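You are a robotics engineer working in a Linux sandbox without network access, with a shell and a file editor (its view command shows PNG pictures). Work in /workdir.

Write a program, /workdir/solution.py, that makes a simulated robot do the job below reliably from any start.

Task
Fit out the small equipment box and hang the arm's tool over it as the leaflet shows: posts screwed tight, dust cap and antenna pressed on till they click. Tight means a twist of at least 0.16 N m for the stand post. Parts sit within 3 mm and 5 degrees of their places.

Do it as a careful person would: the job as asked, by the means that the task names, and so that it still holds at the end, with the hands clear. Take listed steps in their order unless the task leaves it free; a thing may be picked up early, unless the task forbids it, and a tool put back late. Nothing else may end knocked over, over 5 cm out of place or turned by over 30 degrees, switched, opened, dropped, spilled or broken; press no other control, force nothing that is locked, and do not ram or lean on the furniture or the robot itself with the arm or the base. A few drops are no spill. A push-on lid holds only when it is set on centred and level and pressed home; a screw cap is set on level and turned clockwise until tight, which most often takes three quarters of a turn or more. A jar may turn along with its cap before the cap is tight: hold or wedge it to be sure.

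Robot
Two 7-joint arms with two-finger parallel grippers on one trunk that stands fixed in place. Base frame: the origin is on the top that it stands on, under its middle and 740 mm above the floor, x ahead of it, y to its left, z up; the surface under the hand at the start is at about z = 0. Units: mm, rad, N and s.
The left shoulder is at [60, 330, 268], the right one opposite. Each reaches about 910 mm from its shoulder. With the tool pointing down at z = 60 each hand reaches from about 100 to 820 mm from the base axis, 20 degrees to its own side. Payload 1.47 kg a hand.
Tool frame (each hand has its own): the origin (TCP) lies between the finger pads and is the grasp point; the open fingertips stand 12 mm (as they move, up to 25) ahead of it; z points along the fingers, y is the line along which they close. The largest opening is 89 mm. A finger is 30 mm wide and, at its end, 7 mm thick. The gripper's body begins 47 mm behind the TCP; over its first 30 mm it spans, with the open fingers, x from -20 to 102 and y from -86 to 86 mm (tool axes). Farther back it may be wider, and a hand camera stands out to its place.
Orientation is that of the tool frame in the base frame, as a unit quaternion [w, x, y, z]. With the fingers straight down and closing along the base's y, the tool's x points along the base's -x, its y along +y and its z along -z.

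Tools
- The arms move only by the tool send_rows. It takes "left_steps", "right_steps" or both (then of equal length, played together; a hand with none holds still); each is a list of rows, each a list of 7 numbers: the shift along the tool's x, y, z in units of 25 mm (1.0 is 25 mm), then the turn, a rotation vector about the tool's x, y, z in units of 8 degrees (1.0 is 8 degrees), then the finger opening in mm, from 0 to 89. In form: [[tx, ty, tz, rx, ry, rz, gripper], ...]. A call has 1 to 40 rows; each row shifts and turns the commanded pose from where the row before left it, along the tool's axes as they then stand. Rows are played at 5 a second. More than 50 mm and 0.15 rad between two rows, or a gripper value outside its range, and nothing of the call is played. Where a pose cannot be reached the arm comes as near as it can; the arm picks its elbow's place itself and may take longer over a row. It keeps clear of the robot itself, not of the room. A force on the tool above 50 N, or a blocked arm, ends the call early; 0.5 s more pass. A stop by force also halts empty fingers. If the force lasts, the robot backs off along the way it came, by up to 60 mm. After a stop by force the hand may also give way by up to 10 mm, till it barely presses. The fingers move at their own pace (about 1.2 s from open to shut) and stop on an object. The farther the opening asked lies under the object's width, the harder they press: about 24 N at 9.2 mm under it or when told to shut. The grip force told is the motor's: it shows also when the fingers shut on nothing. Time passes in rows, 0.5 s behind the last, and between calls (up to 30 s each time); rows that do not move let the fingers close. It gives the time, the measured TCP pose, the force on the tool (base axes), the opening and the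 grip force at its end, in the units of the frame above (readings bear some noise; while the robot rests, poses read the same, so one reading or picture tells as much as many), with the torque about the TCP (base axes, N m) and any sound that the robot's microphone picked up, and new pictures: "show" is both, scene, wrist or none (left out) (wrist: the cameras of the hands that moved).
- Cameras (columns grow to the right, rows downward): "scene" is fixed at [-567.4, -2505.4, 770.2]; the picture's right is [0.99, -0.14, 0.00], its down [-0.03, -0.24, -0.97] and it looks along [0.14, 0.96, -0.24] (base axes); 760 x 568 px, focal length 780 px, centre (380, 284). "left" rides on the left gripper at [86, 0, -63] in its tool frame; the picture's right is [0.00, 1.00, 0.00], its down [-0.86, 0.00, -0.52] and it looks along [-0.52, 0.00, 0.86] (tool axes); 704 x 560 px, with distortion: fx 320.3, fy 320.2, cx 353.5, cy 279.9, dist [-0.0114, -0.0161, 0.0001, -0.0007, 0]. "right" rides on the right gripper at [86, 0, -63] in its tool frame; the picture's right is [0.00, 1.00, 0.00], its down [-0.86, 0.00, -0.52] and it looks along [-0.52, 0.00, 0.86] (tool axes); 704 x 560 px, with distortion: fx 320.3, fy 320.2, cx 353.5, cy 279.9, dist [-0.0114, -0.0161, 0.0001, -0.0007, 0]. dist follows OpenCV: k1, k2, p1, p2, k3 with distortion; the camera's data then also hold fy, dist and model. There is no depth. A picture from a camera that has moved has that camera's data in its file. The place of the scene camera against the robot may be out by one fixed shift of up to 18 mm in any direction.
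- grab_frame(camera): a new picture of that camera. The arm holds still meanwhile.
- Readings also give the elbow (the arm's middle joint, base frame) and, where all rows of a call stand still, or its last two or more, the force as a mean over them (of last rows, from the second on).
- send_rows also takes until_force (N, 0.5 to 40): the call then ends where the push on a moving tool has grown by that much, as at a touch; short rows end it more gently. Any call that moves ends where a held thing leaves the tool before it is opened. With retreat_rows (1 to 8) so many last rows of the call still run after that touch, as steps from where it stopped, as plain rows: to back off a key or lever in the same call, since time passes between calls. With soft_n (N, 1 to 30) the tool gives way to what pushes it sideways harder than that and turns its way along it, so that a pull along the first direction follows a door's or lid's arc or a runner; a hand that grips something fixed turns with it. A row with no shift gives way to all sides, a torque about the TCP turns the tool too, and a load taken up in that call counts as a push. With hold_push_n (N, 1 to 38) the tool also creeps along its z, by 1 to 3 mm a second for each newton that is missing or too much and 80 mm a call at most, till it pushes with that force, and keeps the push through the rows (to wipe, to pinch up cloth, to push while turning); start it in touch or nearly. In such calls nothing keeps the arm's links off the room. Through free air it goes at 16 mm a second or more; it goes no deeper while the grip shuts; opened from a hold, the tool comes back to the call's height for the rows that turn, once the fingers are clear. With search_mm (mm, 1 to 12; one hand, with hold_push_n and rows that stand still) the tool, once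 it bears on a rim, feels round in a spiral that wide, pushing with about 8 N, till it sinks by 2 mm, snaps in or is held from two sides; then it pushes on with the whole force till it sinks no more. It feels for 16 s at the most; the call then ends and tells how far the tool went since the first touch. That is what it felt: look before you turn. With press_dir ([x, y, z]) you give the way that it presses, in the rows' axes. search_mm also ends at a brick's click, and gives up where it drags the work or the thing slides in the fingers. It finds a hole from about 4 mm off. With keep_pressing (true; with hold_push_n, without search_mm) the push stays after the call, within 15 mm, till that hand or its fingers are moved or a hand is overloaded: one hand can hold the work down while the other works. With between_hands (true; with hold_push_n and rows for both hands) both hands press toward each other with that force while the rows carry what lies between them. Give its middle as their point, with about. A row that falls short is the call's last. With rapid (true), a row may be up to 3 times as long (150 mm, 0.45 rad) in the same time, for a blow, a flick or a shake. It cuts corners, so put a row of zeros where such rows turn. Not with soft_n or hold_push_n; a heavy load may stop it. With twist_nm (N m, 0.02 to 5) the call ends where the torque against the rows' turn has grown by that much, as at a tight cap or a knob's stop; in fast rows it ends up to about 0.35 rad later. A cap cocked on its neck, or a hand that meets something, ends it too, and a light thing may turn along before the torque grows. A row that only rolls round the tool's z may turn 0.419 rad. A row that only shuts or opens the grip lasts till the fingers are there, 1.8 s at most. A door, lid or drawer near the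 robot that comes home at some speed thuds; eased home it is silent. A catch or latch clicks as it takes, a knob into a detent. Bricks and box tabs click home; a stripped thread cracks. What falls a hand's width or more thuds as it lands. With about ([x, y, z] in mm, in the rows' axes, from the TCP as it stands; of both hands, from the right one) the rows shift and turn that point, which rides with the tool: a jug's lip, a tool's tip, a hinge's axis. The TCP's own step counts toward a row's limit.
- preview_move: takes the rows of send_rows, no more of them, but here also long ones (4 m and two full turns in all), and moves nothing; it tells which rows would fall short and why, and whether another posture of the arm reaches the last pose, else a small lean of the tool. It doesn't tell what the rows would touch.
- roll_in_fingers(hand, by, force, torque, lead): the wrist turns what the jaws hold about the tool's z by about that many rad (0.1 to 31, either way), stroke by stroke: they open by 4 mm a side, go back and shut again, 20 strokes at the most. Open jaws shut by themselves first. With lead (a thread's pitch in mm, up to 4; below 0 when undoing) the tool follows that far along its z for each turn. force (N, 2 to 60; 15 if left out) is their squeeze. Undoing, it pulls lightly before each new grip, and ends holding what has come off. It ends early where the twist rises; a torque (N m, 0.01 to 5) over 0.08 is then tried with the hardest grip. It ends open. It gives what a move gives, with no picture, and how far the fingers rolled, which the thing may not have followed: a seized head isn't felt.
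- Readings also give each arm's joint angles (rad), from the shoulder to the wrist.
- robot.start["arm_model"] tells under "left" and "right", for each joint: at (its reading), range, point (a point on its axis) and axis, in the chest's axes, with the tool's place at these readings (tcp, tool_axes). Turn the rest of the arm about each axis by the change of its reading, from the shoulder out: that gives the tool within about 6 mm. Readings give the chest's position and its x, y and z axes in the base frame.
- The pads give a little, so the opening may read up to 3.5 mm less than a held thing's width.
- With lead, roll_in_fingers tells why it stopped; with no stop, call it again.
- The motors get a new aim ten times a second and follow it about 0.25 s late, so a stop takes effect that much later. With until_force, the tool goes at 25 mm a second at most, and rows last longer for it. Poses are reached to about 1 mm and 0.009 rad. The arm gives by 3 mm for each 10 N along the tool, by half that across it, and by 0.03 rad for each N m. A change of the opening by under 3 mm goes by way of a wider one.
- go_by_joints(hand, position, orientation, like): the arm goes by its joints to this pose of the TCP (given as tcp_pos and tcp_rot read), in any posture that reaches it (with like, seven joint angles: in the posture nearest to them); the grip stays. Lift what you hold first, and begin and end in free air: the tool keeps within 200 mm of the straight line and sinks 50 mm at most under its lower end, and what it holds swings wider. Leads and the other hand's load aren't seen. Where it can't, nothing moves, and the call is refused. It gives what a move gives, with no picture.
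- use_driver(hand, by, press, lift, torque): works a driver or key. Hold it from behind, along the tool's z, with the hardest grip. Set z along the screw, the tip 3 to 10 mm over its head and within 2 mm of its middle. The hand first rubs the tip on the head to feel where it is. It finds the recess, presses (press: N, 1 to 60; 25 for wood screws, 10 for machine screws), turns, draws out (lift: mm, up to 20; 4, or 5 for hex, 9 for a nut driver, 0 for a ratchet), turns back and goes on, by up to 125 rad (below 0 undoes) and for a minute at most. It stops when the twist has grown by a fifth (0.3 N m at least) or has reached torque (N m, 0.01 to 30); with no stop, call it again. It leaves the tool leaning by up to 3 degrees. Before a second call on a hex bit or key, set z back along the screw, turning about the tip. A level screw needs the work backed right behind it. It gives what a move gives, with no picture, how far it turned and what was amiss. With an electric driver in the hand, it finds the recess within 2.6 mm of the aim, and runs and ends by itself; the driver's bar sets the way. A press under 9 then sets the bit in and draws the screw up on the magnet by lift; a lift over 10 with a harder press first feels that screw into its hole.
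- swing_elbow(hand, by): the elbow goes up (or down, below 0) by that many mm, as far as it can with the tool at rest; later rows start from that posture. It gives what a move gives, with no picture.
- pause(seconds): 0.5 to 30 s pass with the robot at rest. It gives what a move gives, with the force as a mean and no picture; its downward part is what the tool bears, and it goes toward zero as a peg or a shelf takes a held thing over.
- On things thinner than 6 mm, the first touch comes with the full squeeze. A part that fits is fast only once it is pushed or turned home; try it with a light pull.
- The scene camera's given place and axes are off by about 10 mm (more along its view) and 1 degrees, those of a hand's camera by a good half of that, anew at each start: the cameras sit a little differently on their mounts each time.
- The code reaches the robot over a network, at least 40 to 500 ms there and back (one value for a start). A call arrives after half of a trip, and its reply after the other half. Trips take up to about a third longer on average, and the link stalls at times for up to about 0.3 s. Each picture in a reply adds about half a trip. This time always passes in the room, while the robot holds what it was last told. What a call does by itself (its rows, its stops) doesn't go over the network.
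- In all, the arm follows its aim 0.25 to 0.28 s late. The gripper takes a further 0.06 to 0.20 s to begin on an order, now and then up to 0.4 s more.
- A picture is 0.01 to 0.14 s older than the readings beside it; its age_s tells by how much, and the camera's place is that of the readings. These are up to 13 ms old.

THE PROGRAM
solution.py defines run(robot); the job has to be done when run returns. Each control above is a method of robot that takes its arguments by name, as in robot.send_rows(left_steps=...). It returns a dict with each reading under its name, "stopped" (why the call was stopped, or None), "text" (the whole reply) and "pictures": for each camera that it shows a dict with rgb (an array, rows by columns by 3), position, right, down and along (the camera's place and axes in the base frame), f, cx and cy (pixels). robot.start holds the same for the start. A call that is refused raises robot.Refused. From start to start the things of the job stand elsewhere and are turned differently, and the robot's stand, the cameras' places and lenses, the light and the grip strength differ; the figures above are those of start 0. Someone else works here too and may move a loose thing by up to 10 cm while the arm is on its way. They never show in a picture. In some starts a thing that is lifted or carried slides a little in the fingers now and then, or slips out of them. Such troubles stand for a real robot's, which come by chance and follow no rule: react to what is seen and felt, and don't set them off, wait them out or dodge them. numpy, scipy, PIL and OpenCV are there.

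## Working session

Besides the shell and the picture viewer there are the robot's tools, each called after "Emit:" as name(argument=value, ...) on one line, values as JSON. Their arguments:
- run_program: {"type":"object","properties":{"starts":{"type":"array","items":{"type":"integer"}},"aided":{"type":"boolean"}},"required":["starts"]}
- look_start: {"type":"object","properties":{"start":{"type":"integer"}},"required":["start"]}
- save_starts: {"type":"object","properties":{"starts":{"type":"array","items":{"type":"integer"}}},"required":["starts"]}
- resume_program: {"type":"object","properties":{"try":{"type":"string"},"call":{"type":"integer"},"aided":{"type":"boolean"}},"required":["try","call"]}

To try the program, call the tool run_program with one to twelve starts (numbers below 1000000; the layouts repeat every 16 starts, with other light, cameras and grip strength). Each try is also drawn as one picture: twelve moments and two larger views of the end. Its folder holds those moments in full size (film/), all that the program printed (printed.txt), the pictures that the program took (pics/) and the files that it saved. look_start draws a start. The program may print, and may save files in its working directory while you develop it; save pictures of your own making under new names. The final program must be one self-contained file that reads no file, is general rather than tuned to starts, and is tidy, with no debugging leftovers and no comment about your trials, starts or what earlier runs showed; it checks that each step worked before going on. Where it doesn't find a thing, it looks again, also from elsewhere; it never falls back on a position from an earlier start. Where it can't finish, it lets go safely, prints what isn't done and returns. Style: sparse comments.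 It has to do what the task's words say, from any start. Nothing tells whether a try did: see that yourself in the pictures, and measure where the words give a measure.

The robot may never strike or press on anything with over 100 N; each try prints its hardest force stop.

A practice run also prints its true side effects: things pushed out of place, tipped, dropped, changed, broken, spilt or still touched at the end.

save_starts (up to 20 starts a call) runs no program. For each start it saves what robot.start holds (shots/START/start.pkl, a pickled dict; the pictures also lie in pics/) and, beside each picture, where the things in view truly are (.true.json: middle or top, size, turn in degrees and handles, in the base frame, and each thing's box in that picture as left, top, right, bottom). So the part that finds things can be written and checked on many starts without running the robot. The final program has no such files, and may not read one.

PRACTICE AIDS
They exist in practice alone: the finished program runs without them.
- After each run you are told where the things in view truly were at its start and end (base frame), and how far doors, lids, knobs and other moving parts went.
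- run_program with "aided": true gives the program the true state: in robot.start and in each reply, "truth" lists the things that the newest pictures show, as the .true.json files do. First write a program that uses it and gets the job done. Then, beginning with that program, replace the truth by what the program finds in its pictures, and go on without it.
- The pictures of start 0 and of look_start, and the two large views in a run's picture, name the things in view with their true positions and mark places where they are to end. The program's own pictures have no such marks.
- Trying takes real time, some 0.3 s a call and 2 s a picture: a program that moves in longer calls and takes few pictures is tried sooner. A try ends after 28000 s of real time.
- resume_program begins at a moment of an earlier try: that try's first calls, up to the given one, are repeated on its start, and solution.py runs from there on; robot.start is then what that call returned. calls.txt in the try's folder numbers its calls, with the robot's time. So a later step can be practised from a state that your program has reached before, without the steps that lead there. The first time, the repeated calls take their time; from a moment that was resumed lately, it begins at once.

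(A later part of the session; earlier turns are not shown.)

```bash
cd /workdir && ls -la . dev src runs && cat src/10_geom.py && cat solution.py
```

```text
.:
total 40
drwxr-xr-x  8 agent agent 4096 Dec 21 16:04 .
drwxr-xr-x 22 root  root  4096 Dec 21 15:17 ..
drwxr-xr-x  2 agent agent 4096 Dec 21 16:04 dev
drwxr-xr-x  2 agent agent 4096 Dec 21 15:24 pics
drwxr-xr-x 10 agent agent 4096 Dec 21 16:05 runs
drwxr-xr-x 18 agent agent 4096 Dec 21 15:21 shots
-rw-r--r--  1 agent agent 6169 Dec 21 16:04 solution.py
drwxr-xr-x  2 agent agent 4096 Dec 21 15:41 src
drwxr-xr-x  3 agent agent 4096 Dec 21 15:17 start0

dev:
total 44
drwxr-xr-x 2 agent agent 4096 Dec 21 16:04 .
drwxr-xr-x 8 agent agent 4096 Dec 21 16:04 ..
-rw-r--r-- 1 agent agent 2996 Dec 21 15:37 ba0.py
-rw-r--r-- 1 agent agent 2551 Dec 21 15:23 base0.py
-rw-r--r-- 1 agent agent 3132 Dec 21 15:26 base1.py
-rw-r--r-- 1 agent agent 2770 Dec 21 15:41 dims.py
-rw-r--r-- 1 agent agent 1230 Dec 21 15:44 exp.py
-rw-r--r-- 1 agent agent 2262 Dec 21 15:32 kin0.py
-rw-r--r-- 1 agent agent 2373 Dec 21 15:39 meas.py
-rw-r--r-- 1 agent agent  772 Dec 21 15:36 mont.py
-rw-r--r-- 1 agent agent  246 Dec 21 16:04 svy.py

runs:
total 40
drwxr-xr-x 10 agent agent 4096 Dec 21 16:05 .
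drwxr-xr-x  8 agent agent 4096 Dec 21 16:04 ..
drwxr-xr-x  4 agent agent 4096 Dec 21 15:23 002_start0
drwxr-xr-x  4 agent agent 4096 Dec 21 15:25 003_start0
drwxr-xr-x  4 agent agent 4096 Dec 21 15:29 004_start0
drwxr-xr-x  4 agent agent 4096 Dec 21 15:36 005_start0
drwxr-xr-x  4 agent agent 4096 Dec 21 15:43 006_start0
drwxr-xr-x  4 agent agent 4096 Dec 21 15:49 007_start0
drwxr-xr-x  4 agent agent 4096 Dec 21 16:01 008_start0
drwxr-xr-x  4 agent agent 4096 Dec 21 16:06 009_start6

src:
total 16
drwxr-xr-x 2 agent agent 4096 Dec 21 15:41 .
drwxr-xr-x 8 agent agent 4096 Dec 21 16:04 ..
-rw-r--r-- 1 agent agent 7388 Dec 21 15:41 10_geom.py
"""Fits out the equipment box and hangs the gripper tool over it. Units: mm, N, degrees."""
import itertools
import math

import cv2
import numpy as np
from scipy.optimize import least_squares
from scipy.spatial.transform import Rotation

HANDS = ("left", "right")
X, Y, Z = np.eye(3)


# ---------------------------------------------------------------- frames

def frame(position=(0, 0, 0), rotation=None):
    T = np.eye(4)
    T[:3, 3] = position
    if rotation is not None:
        T[:3, :3] = rotation
    return T


def shift(x=0.0, y=0.0, z=0.0):
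    return frame((x, y, z))


def turn(axis, degrees):
    return frame(rotation=Rotation.from_rotvec(np.multiply(axis, math.radians(degrees))).as_matrix())


def inverse(T):
    return frame(-T[:3, :3].T @ T[:3, 3], T[:3, :3].T)


def apply(T, points):
    return np.asarray(points, float) @ T[:3, :3].T + T[:3, 3]


def unit(v):
    return v / np.maximum(np.linalg.norm(v, axis=-1, keepdims=True), 1e-9)


def rotvec(R):
    return Rotation.from_matrix(R).as_rotvec()


def heading(v):
    return math.degrees(math.atan2(v[1], v[0]))


def lean(T):
    return math.degrees(math.acos(np.clip(T[2, 2], -1, 1)))


def gap(A, B):
    """Distance and angle between two poses."""
    return (float(np.linalg.norm(A[:3, 3] - B[:3, 3])),
            math.degrees(np.linalg.norm(rotvec(A[:3, :3].T @ B[:3, :3]))))


def nudged(T, twist, pivot):
    """T shifted by twist[:3] and turned by twist[3:] (degrees) about a point."""
    R = Rotation.from_rotvec(np.radians(twist[3:])).as_matrix()
    return frame(pivot + twist[:3] + R @ (T[:3, 3] - pivot), R @ T[:3, :3])


# ---------------------------------------------------------------- shapes

def block(hx, hy, z0, z1, x=0.0, y=0.0, r=0.0, edges="tbs"):
    """An upright prism; edges names what a camera can trust of it: top rim, bottom rim, sides."""
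    return (x, y, z0, z1, hx, hy, r), edges


def rod(r, z0, z1, x=0.0, y=0.0, edges="tbs"):
    return block(r, r, z0, z1, x, y, r, edges)


def ring(r, z, x=0.0, y=0.0):
    return rod(r, z, z, x, y, "t")


def outline(row, step):
    """Points and tangents round a prism's cross-section."""
    x, y, _, _, hx, hy, r = row
    points, tangents = [], []
    for k, (sx, sy) in enumerate(((1, 1), (-1, 1), (-1, -1), (1, -1))):
        corner = np.array([x + sx * (hx - r), y + sy * (hy - r)])
        n = max(4, round(r * 1.57 / step)) if r else 0
        for a in (k + (np.arange(n) + 0.5) / max(n, 1)) * math.pi / 2:
            points.append(corner + r * np.array([math.cos(a), math.sin(a)]))
            tangents.append([-math.sin(a), math.cos(a)])
        out = np.array([-math.sin(k * math.pi / 2), math.cos(k * math.pi / 2)])
        along = np.array([-out[1], out[0]])
        length = 2 * ((hy if k % 2 else hx) - r)
        n = round(length / step)
        for s in (np.arange(n) + 0.5) / max(n, 1) * length:
            points.append(corner + r * out + s * along)
            tangents.append(along)
    return np.array(points), np.array(tangents)


class Shape:
    """A union of upright prisms, used both to match pictures and to keep clear of things."""

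    def __init__(self, *solids, step=2.5):
        self.solids, self.step = solids, step
        rows = np.array([row for row, _ in solids], float)
        self.rows = rows[rows[:, 3] > rows[:, 2]]
        x, y, z0, z1, hx, hy, _ = self.rows.T
        low = np.array([(x - hx).min(), (y - hy).min(), z0.min()])
        high = np.array([(x + hx).max(), (y + hy).max(), z1.max()])
        self.middle, self.radius = (low + high) / 2, np.linalg.norm(high - low) / 2
        points, tangents = [np.zeros((0, 3))], [np.zeros((0, 3))]
        for row, edges in solids:
            for z in [z for z, key in ((row[2], "b"), (row[3], "t")) if key in edges]:
                p, t = outline(row, step)
                points.append(np.c_[p, np.full(len(p), z)])
                tangents.append(np.c_[t, np.zeros(len(t))])
        self.rim, self.rim_tangents = np.vstack(points), np.vstack(tangents)

    def skin(self, step):
        """Points spread over the prisms' walls."""
        points = []
        for row in self.rows:
            x, y, z0, z1, hx, hy, r = row
            p = outline(row, step)[0].reshape(-1, 2)
            if r:
                p = p[::max(1, len(p) // max(8, int(4 * (hx + hy) / step)))]
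            else:
                p = np.vstack([p, [(x + i * hx, y + j * hy) for i in (-1, 1) for j in (-1, 1)]])
            levels = np.linspace(z0, z1, 1 + math.ceil((z1 - z0) / step))
            points += [np.c_[p, np.full(len(p), z)] for z in levels]
        return np.vstack(points)

    def distance(self, points):
        x, y, z0, z1, hx, hy, r = self.rows.T
        dx = np.abs(points[..., 0, None] - x) - hx + r
        dy = np.abs(points[..., 1, None] - y) - hy + r
        side = np.hypot(np.maximum(dx, 0), np.maximum(dy, 0)) + np.minimum(np.maximum(dx, dy), 0) - r
        dz = np.abs(points[..., 2, None] - (z0 + z1) / 2) - (z1 - z0) / 2
        outside = np.hypot(np.maximum(side, 0), np.maximum(dz, 0))
        return (outside + np.minimum(np.maximum(side, dz), 0)).min(-1)

    def hides(self, points, eye, grow):
        """Which points the shape, grown by so much, hides from the eye."""
        ray = eye - points
        ray = np.where(np.abs(ray) < 1e-6, 1e-6, ray)
        hidden = np.zeros(len(points), bool)
        for x, y, z0, z1, hx, hy, r in self.rows:
            o = points - (x, y, (z0 + z1) / 2)
            trim = 0 if r == hx else 0.3 * r
            half = np.maximum(np.array([hx - trim, hy - trim, (z1 - z0) / 2]) + grow, 0)
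            a, b = (-half - o) / ray, (half - o) / ray
            enter, leave = np.minimum(a, b).max(1), np.maximum(a, b).min(1)
            if r == hx:
                aa = (ray[:, :2] ** 2).sum(1)
                mid = -(o[:, :2] * ray[:, :2]).sum(1) / aa
                span = mid ** 2 - ((o[:, :2] ** 2).sum(1) - (r + grow) ** 2) / aa
                span = np.where(span > 0, np.sqrt(np.abs(span)), -1)
                enter, leave = np.maximum(enter, mid - span), np.minimum(leave, mid + span)
            hidden |= np.maximum(enter, 0) < np.minimum(leave, 1)
        return hidden

    def edges(self, eye):
        """Edge points seen from the eye, with their tangents."""
        points, tangents = [self.rim], [self.rim_tangents]
        for (x, y, z0, z1, hx, hy, r), edges in self.solids:
            if "s" not in edges:
                continue
            n = max(1, round((z1 - z0) / self.step))
            zs = z0 + (np.arange(n) + 0.5) / n * (z1 - z0)
            for sx, sy in itertools.product((1, -1), repeat=2):
                corner = np.array([x + sx * (hx - r), y + sy * (hy - r)])
                to_eye = eye[:2] - corner
                spread = math.acos(min(1.0, r / max(np.linalg.norm(to_eye), 1e-6)))
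                angles = math.atan2(to_eye[1], to_eye[0]) + np.array([spread, -spread] if r else [0])
                for out in np.c_[np.cos(angles), np.sin(angles)]:
                    if not r or (spread and out[0] * sx >= 0 and out[1] * sy >= 0):
                        points.append(np.c_[np.tile(corner + r * out, (n, 1)), zs])
                        tangents.append(np.tile(Z, (n, 1)))
        points, tangents = np.vstack(points), np.vstack(tangents)
        seen = ~self.hides(points, eye, -0.25)
        return points[seen], tangents[seen]
import numpy as np, cv2, math, pickle
from scipy.spatial.transform import Rotation as Rot

def q2R(q): return Rot.from_quat([q[1],q[2],q[3],q[0]]).as_matrix()
def R2q(R):
    x,y,z,w=Rot.from_matrix(R).as_quat(); return [float(w),float(x),float(y),float(z)]
def Rz(a): return Rot.from_rotvec([0,0,a]).as_matrix()
def Ry(a): return Rot.from_rotvec([0,a,0]).as_matrix()
def Rx(a): return Rot.from_rotvec([a,0,0]).as_matrix()
DOWN=np.diag([-1.,1,-1])
CAMP=np.array([86.,0,-63])
CAMR=np.array([[0,1,0],[-0.8557,0,-0.5175],[-0.5175,0,0.8557]]).T
D=math.radians
np.set_printoptions(suppress=True,precision=2,linewidth=200)
class B:
    def __init__(s,robot):
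        s.r=robot; s.last=robot.start; s.g={'left':89,'right':89}; s.n=0; s.shots=[]
        s.cmd={h:s.pose(h) for h in ('left','right')}
    def pose(s,h): return np.array(s.last[h+'_tcp_pos'],float), q2R(s.last[h+'_tcp_rot'])
    def rows(s,h,p1,R1,step=45,ang=0.14):
        p0,R0=s.cmd[h]
        rv=Rot.from_matrix(R0.T@R1).as_rotvec()
        n=max(1,math.ceil(np.linalg.norm(p1-p0)/step),math.ceil(np.linalg.norm(rv)/ang))
        out=[];R=R0
        for i in range(n):
            t=R.T@(p1-p0)/n/25
            out.append([*map(float,t),*map(float,rv/n/D(8)),s.g[h]])
            R=R@Rot.from_rotvec(rv/n).as_matrix()
        return out
    def send(s,h,rows,**k):
        for i in range(0,len(rows),40):
            s.last=s.r.send_rows(**{h+'_steps':rows[i:i+40]},show='none',**k)
            if s.last['stopped']: print('STOPPED',s.last['stopped']); break
        return s.last
    def still(s,h,n=2): return [[0,0,0,0,0,0,s.g[h]]]*n
    def go(s,h,p,R=None,step=45,still=2,**k):
        p=np.array(p,float)
        if R is None: R=s.cmd[h][1]
        s.send(h,s.rows(h,p,R,step)+s.still(h,still),**k)
        a,b=s.pose(h)
        s.cmd[h]=(p,R) if not s.last['stopped'] else (a,b)
        if s.last["stopped"]: print("go",h,p.round(1),'err',(a-p).round(1),np.degrees(Rot.from_matrix(b@R.T).as_rotvec()),'q',s.last[h+'_joint angles'],'F',s.last[h+'_wrist_force'],'t',s.last['clock'])
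        s.extra()
    def extra(s):
        for l in s.last['text'].split('\n'):
            if not l.startswith(('left_','right_','clock','chest','left joints','right joints')): print('      |',l)
    def grip(s,h,w):
        s.g[h]=w; s.send(h,[[0,0,0,0,0,0,w]]); print('grip',w,s.last[h+'_grip_width'],s.last[h+'_grip_force']); s.extra()
    def shot(s,h,name):
        r=s.r.grab_frame(camera=h); pic=r['pictures'][h]
        cv2.imwrite(name+'.png',pic['rgb'][:,:,::-1])
        d={k:v for k,v in pic.items() if k!='rgb'}
        d['read']={k:v for k,v in s.last.items() if k not in('pictures',)}
        d['truth']=r.get('truth')
        pickle.dump(d,open(name+'.pkl','wb'))
        return pic
def campose(c,target,down):
    a=np.array(target,float)-c; a/=np.linalg.norm(a)
    d=np.array(down,float); d-=a*(d@a); d/=np.linalg.norm(d)
    R=np.stack([np.cross(d,a),d,a],1)@CAMR.T
    return np.array(c,float)-R@CAMP,R
def aim(t,yaw,tilt,dist,lead=15):
    R=Rz(D(yaw))@Ry(D(tilt))@DOWN
    a=R@CAMR@np.array([0,-math.sin(D(lead)),math.cos(D(lead))])
    return np.array(t,float)-a*dist-R@CAMP,R
def rotm(axis,ang):
    K=np.array([[0,-axis[2],axis[1]],[axis[2],0,-axis[0]],[-axis[1],axis[0],0]])
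    return np.eye(3)+np.sin(ang)[:,None,None]*K+(1-np.cos(ang))[:,None,None]*(K@K)
class Kin:
    def __init__(s,start,h):
        m=start['arm_model'][h]; C=np.array(start['chest axes']).T; c=np.array(start['chest position'])
        s.at=np.array(m['at']); s.lo,s.hi=np.array(m['range']).T
        s.pt=np.array(m['point'])@C.T+c; s.ax=np.array(m['axis'])@C.T; s.ax/=np.linalg.norm(s.ax,axis=1)[:,None]
        s.tcp=C@np.array(m['tcp'])+c; s.R=C@np.array(m['tool_axes']).T
        s.side=1 if h=='left' else -1
    def fk(s,q):
        q=np.atleast_2d(q); n=len(q); R=np.tile(np.eye(3),(n,1,1)); t=np.zeros((n,3)); P=[];A=[]
        for i in range(7):
            P.append(R@s.pt[i]+t); A.append(R@s.ax[i])
            R=R@rotm(s.ax[i],q[:,i]-s.at[i]); t=P[-1]-R@s.pt[i]
        return R@s.tcp+t,R@s.R,np.stack(P,1),np.stack(A,1)
    def ik(s,p,R,q0=None,q3=0.):
        d=p-s.pt[0]; az=math.atan2(d[1],d[0])*s.ax[0][2]
        q=np.array([az,0,q3,1.9,0,1.4,0]) if q0 is None else np.array(q0,float)
        if q0 is None:
            _,R0,_,A=s.fk(q); a=A[0,6]; x0=R0[0][:,0]; x1=R[:,0]
            q[6]=math.atan2(np.cross(x0,x1)@a,x0@x1-(x0@a)*(x1@a))
        for it in range(60):
            t,Rc,P,A=s.fk(q)
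            e=np.r_[(p-t[0])/300,Rot.from_matrix(R@Rc[0].T).as_rotvec()]
            if np.abs(e).max()<1e-5: break
            J=np.vstack([np.cross(A[0],t[0]-P[0]).T/300,A[0].T]); J[:,2]=0
            dq=J.T@np.linalg.solve(J@J.T+1e-4*np.eye(6),e)
            q=q+dq*min(1,0.4/np.abs(dq).max())
        q[6]=(q[6]+np.pi)%(2*np.pi)-np.pi
        return q,np.abs(e).max()<1e-3 and (q>s.lo).all() and (q<s.hi).all()
def jgo(b,h,p,R,quiet=True):
    k=Kin(b.r.start,h); p=np.array(p,float); q,ok=k.ik(p,R)
    if not ok: print('NO IK',p,q); return False
    try: b.last=b.r.go_by_joints(hand=h,position=p.tolist(),orientation=R2q(R),like=q.tolist())
    except b.r.Refused as e: print('REFUSED',p,q,e); return False
    b.cmd[h]=(p,R); a,Rm=b.pose(h)
    if not quiet or b.last["stopped"]: print("jgo",h,p.round(1),'err',(a-p).round(1),np.degrees(Rot.from_matrix(Rm@R.T).as_rotvec()),'dq',np.array(b.last[h+'_joint angles'])-q,'t',b.last['clock'],b.last['stopped']); b.extra()
    return True
def view_pose(cam,yaw,tilt):
    R=Rz(D(yaw))@Ry(D(tilt))@DOWN
    return np.array(cam,float)-R@CAMP,R
SV=[((430,400,470),90,15),((420,110,480),180,15),((330,130,450),140,-10),((230,110,470),230,15),((260,500,470),200,10),((330,300,470),300,-5)]
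def run(robot):
    b=B(robot)
    for h,s in (('left',1),('right',-1)):
        p,R=b.pose(h); b.go(h,[p[0],p[1],410],still=0)
    for h,s in (('right',-1),('left',1)):
        jgo(b,h,[390,520*s,400],Rz(D(120*s))@DOWN)
    for h,s in (('left',1),('right',-1)):
        for i,(c,yaw,tilt) in enumerate(SV):
            if jgo(b,h,*view_pose((c[0],c[1]*s,c[2]),yaw*s,tilt)): b.shot(h,f'{h[0].upper()}{i:02d}')
        jgo(b,h,[390,520*s,400],Rz(D(120*s))@DOWN)
```

```bash
cd /workdir && cat dev/exp.py dev/ba0.py dev/meas.py dev/dims.py dev/mont.py; ls runs/009_start6 runs/009_start6/*/ | head -80
```

```text
def tip(w): return 12+math.sqrt(55**2-(35.5-(89-w)/2)**2)-42
def rep(b,h,tag):
    L=b.last; R=q2R(L[h+'_tcp_rot'])
    print(tag,'pos',L[h+'_tcp_pos'],'yaw',round(math.degrees(math.atan2(-R[1,0],-R[0,0])),1),'F',L[h+'_wrist_force'],'M',L[h+'_moment'],'w',L[h+'_grip_width'],L[h+'_grip_force'],'t',L['clock'],'stopped',L['stopped']); b.extra()
def raw(b,h,rows,tag,**k):
    b.last=b.r.send_rows(**{h+'_steps':rows},show='none',**k); rep(b,h,tag); b.cmd[h]=b.pose(h)
def fine(b,h,p,R=None):
    p=np.array(p,float)
    b.cmd[h]=b.pose(h); b.go(h,p,R,step=20)
def boxp(x,y,z): return np.array([360+y,-90-x,z],float)
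def truth(b,h,names):
    r=b.r.grab_frame(camera=h)
    for t in r['truth']:
        if any(n in t['name'] for n in names): print('   TRUTH',t['name'],t['centre'],t['yaw'],t['tilt'],t['foot_top_z'])
def pick(b,h,p,yaw,w,safe=300):
    R=Rz(D(yaw))@DOWN
    jgo(b,h,[p[0],p[1],safe],R); b.grip(h,w); jgo(b,h,[p[0],p[1],p[2]+45],R); fine(b,h,p,R); b.grip(h,0); rep(b,h,'gripped')
    got=b.pose(h)[0]
    b.go(h,[p[0],p[1],p[2]+25],step=10); rep(b,h,'lift'); b.go(h,[p[0],p[1],safe]); rep(b,h,'up')
    return got
def down(b,h,d,f,tag):
    n=math.ceil(d/3); raw(b,h,[[0,0,d/n/25,0,0,0,b.g[h]]]*n,tag,until_force=f)
exec(open('/workdir/dev/base1.py').read())
import glob,sys,itertools
from scipy.optimize import least_squares
run=sys.argv[1]
def load(f):
    d=pickle.load(open(f,'rb')); d['bgr']=cv2.imread(f[:-4]+'.png'); d['name']=f.split('/')[-1][:-4]
    d['R']=np.stack([d['right'],d['down'],d['along']],1); U,_,V=np.linalg.svd(d['R']); d['R']=U@V
    d['K']=np.array([[d['f'],0,d['cx']],[0,d['fy'],d['cy']],[0,0,1]])
    return d
V=[load(f) for f in sorted(glob.glob(run+'/[LR]??.pkl'))]
sift=cv2.SIFT_create(3000,contrastThreshold=0.015)
for v in V:
    m=np.zeros((560,704),np.uint8); m[:335]=255; m[:520,255:455]=255
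    kp,v['des']=sift.detectAndCompute(cv2.cvtColor(v['bgr'],cv2.COLOR_BGR2GRAY),m)
    v['uv']=np.array([k.pt for k in kp])-0.25; v['n']=cv2.undistortPoints(v['uv'][:,None],v['K'],v['dist'])[:,0]
    h='left' if v['name'][0]=='L' else 'right'
    tp=np.array(v['read'][h+'_tcp_pos']); R=q2R(v['read'][h+'_tcp_rot'])
    if 0: print(v['name'],len(kp),R.T@(v['position']-tp),np.degrees(Rot.from_matrix(CAMR.T@R.T@v['R']).as_rotvec()))
bf=cv2.BFMatcher()
M=[]
for i,j in itertools.combinations(range(len(V)),2):
    if V[i]['name'][0]!=V[j]['name'][0] or (i<12)!=(j<12): continue
    ms=[a for a,b in bf.knnMatch(V[i]['des'],V[j]['des'],k=2) if a.distance<0.7*b.distance]
    for a in ms: M.append((i,j,*V[i]['n'][a.queryIdx],*V[j]['n'][a.trainIdx]))
M=np.array(M); I=M[:,0].astype(int); J=M[:,1].astype(int)
hand=np.array([v['name'][0]=='R' for v in V]).astype(int)
R0=np.array([v['R'] for v in V]); P0=np.array([v['position'] for v in V])
def res(x,sel,full=False):
    x=x.reshape(2,-1)
    dR=Rot.from_rotvec(x[:,3:6]/300).as_matrix()
    R=R0@dR[hand]; P=P0+np.einsum('nij,nj->ni',R0,x[hand,:3]); sc=(1+x[:,6]/320) if x.shape[1]>6 else np.ones(2)
    def ray(I,uv):
        d=np.einsum('nij,nj->ni',R[I],np.c_[uv/sc[hand[I]][:,None],np.ones(len(uv))]); return d/np.linalg.norm(d,axis=1)[:,None]
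    a=ray(I[sel],M[sel,2:4]); b=ray(J[sel],M[sel,4:6]); w=P[J[sel]]-P[I[sel]]
    n=np.cross(a,b); nn=np.linalg.norm(n,axis=1)
    s=np.einsum('ni,ni->n',np.cross(w,b),n)/nn**2; t=np.einsum('ni,ni->n',np.cross(w,a),n)/nn**2
    e=np.einsum('ni,ni->n',w,n)/nn/np.hypot(s,t)*320
    if full: return e,P[I[sel]]+a*s[:,None],s,t,nn
    return e
al=np.ones(len(M),bool)
for npar in (6,7):
    x=np.zeros(2*npar)
    for th in (15,5,2,1):
        e,X,s,t,nn=res(x,al,True); sel=(abs(e)<th)&(s>100)&(t>100)&(s<700)&(t<700)&(nn>0.1)
        r=least_squares(res,x,args=(sel,),loss='cauchy',f_scale=th/4); x=r.x
        print(th,sel.sum(),np.median(abs(r.fun)))
    print(x.reshape(2,-1))
    e,X,s,t,nn=res(x,al,True); k=sel&(abs(X[:,2])<6)&(nn>0.3)
    print('table z',np.percentile(X[k,2],[10,25,50,75,90]),k.sum())
    if npar==6: np.save(run+'/cal.npy',x.reshape(2,-1))

import collections
for i,j in sorted(set(zip(I,J))):
    k=(I==i)&(J==j)&(abs(e)<3)
    if k.sum()>60: print(V[i]['name'],V[j]['name'],k.sum(),np.median(e[k]).round(2),(1.48*np.median(abs(e[k]-np.median(e[k])))).round(2))
exec(open('/workdir/dev/base1.py').read())
import glob,sys
from PIL import Image, ImageDraw
def load(f,cal):
    d=pickle.load(open(f,'rb')); d['bgr']=cv2.imread(f[:-4]+'.png'); d['name']=f.split('/')[-1][:-4]
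    R=np.stack([d['right'],d['down'],d['along']],1); U,_,V=np.linalg.svd(R); R=U@V
    x=cal[int(d['name'][0]=='R')]
    d['P']=d['position']+R@x[:3]; d['R']=R@Rot.from_rotvec(x[3:6]/300).as_matrix()
    d['K']=np.array([[d['f'],0,d['cx']],[0,d['fy'],d['cy']],[0,0,1]])
    return d
def loadrun(run,cal=None):
    if cal is None: cal=np.load(run+'/cal.npy')
    return {f.split('/')[-1][:-4]:load(f,cal) for f in sorted(glob.glob(run+'/[LR]*.pkl'))}
def proj(v,X):
    c=(X-v['P'])@v['R']; x=c[...,0]/c[...,2]; y=c[...,1]/c[...,2]; r=x*x+y*y; k1,k2,p1,p2,_=v['dist']
    f=1+k1*r+k2*r*r
    return np.stack([(x*f+2*p1*x*y+p2*(r+2*x*x))*v['f']+v['cx'],(y*f+p1*(r+2*y*y)+2*p2*x*y)*v['fy']+v['cy']],-1)
def ortho(v,o,ex,ey,xr,yr,s=4,grid=10):
    xs=np.arange(xr[0],xr[1],1/s); ys=np.arange(yr[1],yr[0],-1/s)
    X=np.array(o,float)+xs[None,:,None]*np.array(ex,float)+ys[:,None,None]*np.array(ey,float)
    uv=proj(v,X).astype(np.float32)
    im=cv2.remap(v['bgr'],uv[...,0],uv[...,1],cv2.INTER_CUBIC)
    ov=im.copy()
    for g in range(int(math.ceil(xr[0]/grid))*grid,int(xr[1]),grid):
        u=int(round((g-xr[0])*s)); cv2.line(ov,(u,0),(u,len(ys)),(255,255,0),1)
    for g in range(int(math.ceil(yr[0]/grid))*grid,int(yr[1]),grid):
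        u=int(round((yr[1]-g)*s)); cv2.line(ov,(0,u),(len(xs),u),(255,255,0),1)
    im=cv2.addWeighted(im,0.7,ov,0.3,0)
    st=grid*(2 if grid*s<45 else 1)
    for g in range(int(math.ceil(xr[0]/st))*st,int(xr[1]),st): cv2.putText(im,str(g),(int((g-xr[0])*s)-8,12),0,0.38,(255,0,255),1)
    for g in range(int(math.ceil(yr[0]/st))*st,int(yr[1]),st): cv2.putText(im,str(g),(0,int((yr[1]-g)*s)+4),0,0.38,(255,0,255),1)
    return im
def side(v,c,xr,zr,s=5):
    d=np.array(c,float)-v['P']; d[2]=0; d/=np.linalg.norm(d)
    return ortho(v,[c[0],c[1],0],[d[1],-d[0],0],[0,0,1],xr,zr,s)
def tile(ims,out,rows=1):
    n=(len(ims)+rows-1)//rows; R=[]
    for r in range(rows):
        g=ims[r*n:(r+1)*n]; h=max(i.shape[0] for i in g)
        R.append(np.hstack([np.pad(i,((0,h-i.shape[0]),(0,4),(0,0))) for i in g]))
    w=max(i.shape[1] for i in R)
    cv2.imwrite(out,np.vstack([np.pad(i,((0,4),(0,w-i.shape[1]),(0,0))) for i in R]))
exec(open('/workdir/dev/meas.py').read()); exec(open('/workdir/src/10_geom.py').read())
from scipy.optimize import minimize
def prep(v):
    lab=cv2.cvtColor(v['bgr'],cv2.COLOR_BGR2LAB).astype(np.float32)*np.float32([1,2.5,2.5]); v['lab']=cv2.GaussianBlur(lab,(0,0),0.7)
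    v['mask']=np.zeros((560,704),bool); v['mask'][3:335,3:-3]=1; v['mask'][3:520,255:455]=1
def pts(shape,T,v):
    p,t=shape.edges(apply(inverse(T),v['P'])); a=proj(v,apply(T,p)); b=proj(v,apply(T,p+t*0.1)); n=unit(b-a)@np.array([[0,1],[-1,0]])
    k=(a[:,0]>0)&(a[:,0]<703)&(a[:,1]>0)&(a[:,1]<559); k[k]=v['mask'][a[k,1].astype(int),a[k,0].astype(int)]
    return a[k],n[k]
def observe(shape,T,v,rad):
    a,n=pts(shape,T,v)
    if not len(a): return a,n
    s=np.arange(-rad-0.5,rad+0.6,0.25); uv=(a[:,None]+n[:,None]*s[:,None]).astype(np.float32)
    pr=cv2.remap(v['lab'],uv[...,0],uv[...,1],cv2.INTER_CUBIC); g=np.linalg.norm(pr[:,4:]-pr[:,:-4],axis=2); s=s[2:-2]
    j=(g*np.exp(-(s/rad)**2)).argmax(1); i=np.arange(len(j))
    for _ in range(6):
        j=np.clip(j,1,len(s)-2); j=j+np.where(g[i,j+1]>g[i,j],1,np.where(g[i,j-1]>g[i,j],-1,0))
    k=(j>0)&(j<len(s)-1); j=np.clip(j,1,len(s)-2); k&=g[i,j]>6
    off=s[j]+0.25*0.5*(g[i,j-1]-g[i,j+1])/np.minimum(g[i,j-1]-2*g[i,j]+g[i,j+1],-1e-6)
    return (a+n*off[:,None])[k],n[k]
def fitdims(make,x0,views,rads=(3,2,1.5,1.5)):
    names=list(x0); x=np.array([x0[k] for k in names],float); xs=x.copy()
    for v in views: prep(v)
    for rad in rads:
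        sh,T=make(**dict(zip(names,x))); obs=[observe(sh,T,v,rad) for v in views]
        def res(x):
            sh,T=make(**dict(zip(names,x))); out=[]
            for v,(o,n) in zip(views,obs):
                if not len(o): continue
                a,m=pts(sh,T,v); d=np.linalg.norm(o[:,None]-a[None],axis=2)+8*(1-np.abs(n@m.T)); j=d.argmin(1)
                out.append(np.clip(((o-a[j])*m[j]).sum(1)*np.sign((m[j]*n).sum(1)),-4,4))
            return np.concatenate(out+[(x-xs)*0.05])
        for it in range(2):
            r=res(x); J=np.stack([(res(x+0.02*e)-r)/0.02 for e in np.eye(len(x))],1); bad=np.abs(J).max(1)>12
            w=1/(1+(r/0.4)**2)*~bad; x=x-np.linalg.solve(J.T@(J*w[:,None]),J.T@(w*r))
    print({k:round(float(a),2) for k,a in zip(names,x)},'med',np.median(abs(res(x))).round(2))
    return make(**dict(zip(names,x)))
def overlay(sh,T,v,size=400):
    if 'lab' not in v: prep(v)
    a,n=pts(sh,T,v); c=(a.min(0)+a.max(0))/2; half=(a.max(0)-a.min(0)).max()/2+8; s=size/2/half
    M=np.array([[s,0,size/2-c[0]*s],[0,s,size/2-c[1]*s]]); im=cv2.warpAffine(v['bgr'],M,(size,size),flags=cv2.INTER_CUBIC)
    for p in a*s+M[:,2]: cv2.circle(im,(int(p[0]*8),int(p[1]*8)),6,(0,255,0),-1,cv2.LINE_AA,3)
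    return im
def at(x,y,yaw=0,z=0): return shift(x,y,z)@turn(Z,yaw)
import sys
from PIL import Image, ImageDraw
def mont(files,out,cols=3,crop=None,scale=1.0):
    ims=[]
    for f in files:
        im=Image.open(f).convert('RGB')
        if crop: im=im.crop(crop)
        if scale!=1: im=im.resize((int(im.width*scale),int(im.height*scale)),Image.LANCZOS)
        ImageDraw.Draw(im).text((3,3),f.split('/')[-1],fill=(255,0,255)); ims.append(im)
    w,h=max(i.width for i in ims),max(i.height for i in ims); rows=(len(ims)+cols-1)//cols
    W=Image.new('RGB',(w*cols,h*rows))
    for i,im in enumerate(ims): W.paste(im,(w*(i%cols),h*(i//cols)))
    W.save(out)
if __name__=='__main__':
    crop=None if sys.argv[3]=='-' else tuple(map(int,sys.argv[3].split(',')))
    mont(sys.argv[5:],sys.argv[1],int(sys.argv[2]),crop,float(sys.argv[4]))
runs/009_start6:
L00.pkl
L00.png
L01.pkl
L01.png
L02.pkl
L02.png
L03.pkl
L03.png
L04.pkl
L04.png
L05.pkl
L05.png
R00.pkl
R00.png
R01.pkl
R01.png
R02.pkl
R02.png
R03.pkl
R03.png
R04.pkl
R04.png
R05.pkl
R05.png
calls.txt
film
film.png
pics
printed.txt
solution.py

runs/009_start6/film/:
00_0s.png
01_5s.png
02_14s.png
03_21s.png
04_30s.png
05_36s.png
06_36s.png
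07_43s.png
08_49s.png
09_59s.png
10_65s.png
11_65s.png

runs/009_start6/pics/:
000_left.json
000_left.png
000_right.json
000_right.png
000_scene.json
000_scene.png
007_left.json
007_left.png
010_left.json
010_left.png
012_left.json
012_left.png
015_left.json
015_left.png
017_left.json
017_left.png
020_left.json
020_left.png
024_right.json
024_right.png
027_right.json
027_right.png
029_right.json
029_right.png
032_right.json
032_right.png
034_right.json
034_right.png
037_right.json
037_right.png
```

```bash
cd /workdir && python dev/mont.py pics/m.png 3 - 0.8 runs/009_start6/[LR]0?.png && cat shots/6/pics/000_scene.true.json | head -c 5000; ls shots/6/pics
```

```text
{"time_s": 0.0, "things": [{"name": "small round nest", "centre": [7.0, 226.0, 27.0], "size": [50.0, 50.0, 54.0], "yaw": 57.0, "tilt": 0, "foot_top_z": [0.0, 54.0], "box": [261, 287, 279, 305]}, {"name": "small oblong nest", "centre": [30.0, -150.0, 27.0], "size": [77.0, 45.0, 54.0], "yaw": 104.0, "tilt": 0, "foot_top_z": [0.0, 54.0], "box": [267, 159, 280, 189]}, {"name": "red lock pin", "centre": [274.0, -321.0, 8.0], "size": [16.0, 16.0, 41.0], "yaw": 49.0, "tilt": 90, "foot_top_z": [-2.0, 17.0], "box": [200, 111, 211, 121]}, {"name": "tool bridge", "centre": [312.0, 223.0, 6.0], "size": [206.0, 56.0, 12.0], "yaw": -2.0, "tilt": 0, "foot_top_z": [0.0, 12.0], "box": [131, 273, 205, 301]}, {"name": "gripper tool", "centre": [331.0, 363.0, 39.0], "size": [112.0, 44.0, 130.0], "yaw": -38.0, "tilt": 66, "foot_top_z": [-38.0, 117.0], "box": [126, 312, 168, 350]}, {"name": "yellow dust cap", "centre": [68.0, 153.0, 10.0], "size": [25.0, 25.0, 20.0], "yaw": -160.0, "tilt": 0, "foot_top_z": [0.0, 21.0], "box": [248, 266, 257, 275]}, {"name": "stub antenna", "centre": [312.0, -258.0, 77.0], "size": [16.0, 16.0, 102.0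], "yaw": -110.0, "tilt": 0, "foot_top_z": [26.0, 128.0], "box": [176, 116, 192, 135]}, {"name": "stand post", "centre": [373.0, -237.0, 88.0], "size": [27.0, 27.0, 123.0], "yaw": -110.0, "tilt": 0, "foot_top_z": [26.0, 149.0], "box": [150, 117, 173, 141]}, {"name": "stand post", "centre": [346.0, -312.0, 88.0], "size": [27.0, 27.0, 123.0], "yaw": -110.0, "tilt": 0, "foot_top_z": [26.0, 149.0], "box": [164, 94, 185, 119]}, {"name": "tool stand leaflet", "centre": [530.0, 2.0, 133.0], "size": [420.0, 193.0, 265.0], "yaw": -90.0, "tilt": 0, "foot_top_z": [0.0, 265.0], "box": [20, 104, 151, 280]}, {"name": "transit cradle", "centre": [219.0, 372.0, 53.0], "size": [128.0, 80.0, 106.0], "yaw": -125.0, "tilt": 0, "foot_top_z": [0.0, 106.0], "box": [162, 315, 209, 365]}, {"name": "small equipment box", "centre": [260.0, 10.0, 50.0], "size": [303.0, 183.0, 100.0], "yaw": -90.0, "tilt": 0, "foot_top_z": [0.0, 100.0], "box": [150, 162, 231, 270]}, {"name": "peg block", "centre": [312.0, -258.0, 19.0], "size": [120.0, 140.0, 37.0], "yaw": -110.0, "tilt": 0, "foot_top_z": [0.0, 37.0], "box": [160, 109, 221, 161]}]}000_left.json
000_left.png
000_left.true.json
000_right.json
000_right.png
000_right.true.json
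000_scene.json
000_scene.png
000_scene.true.json
```

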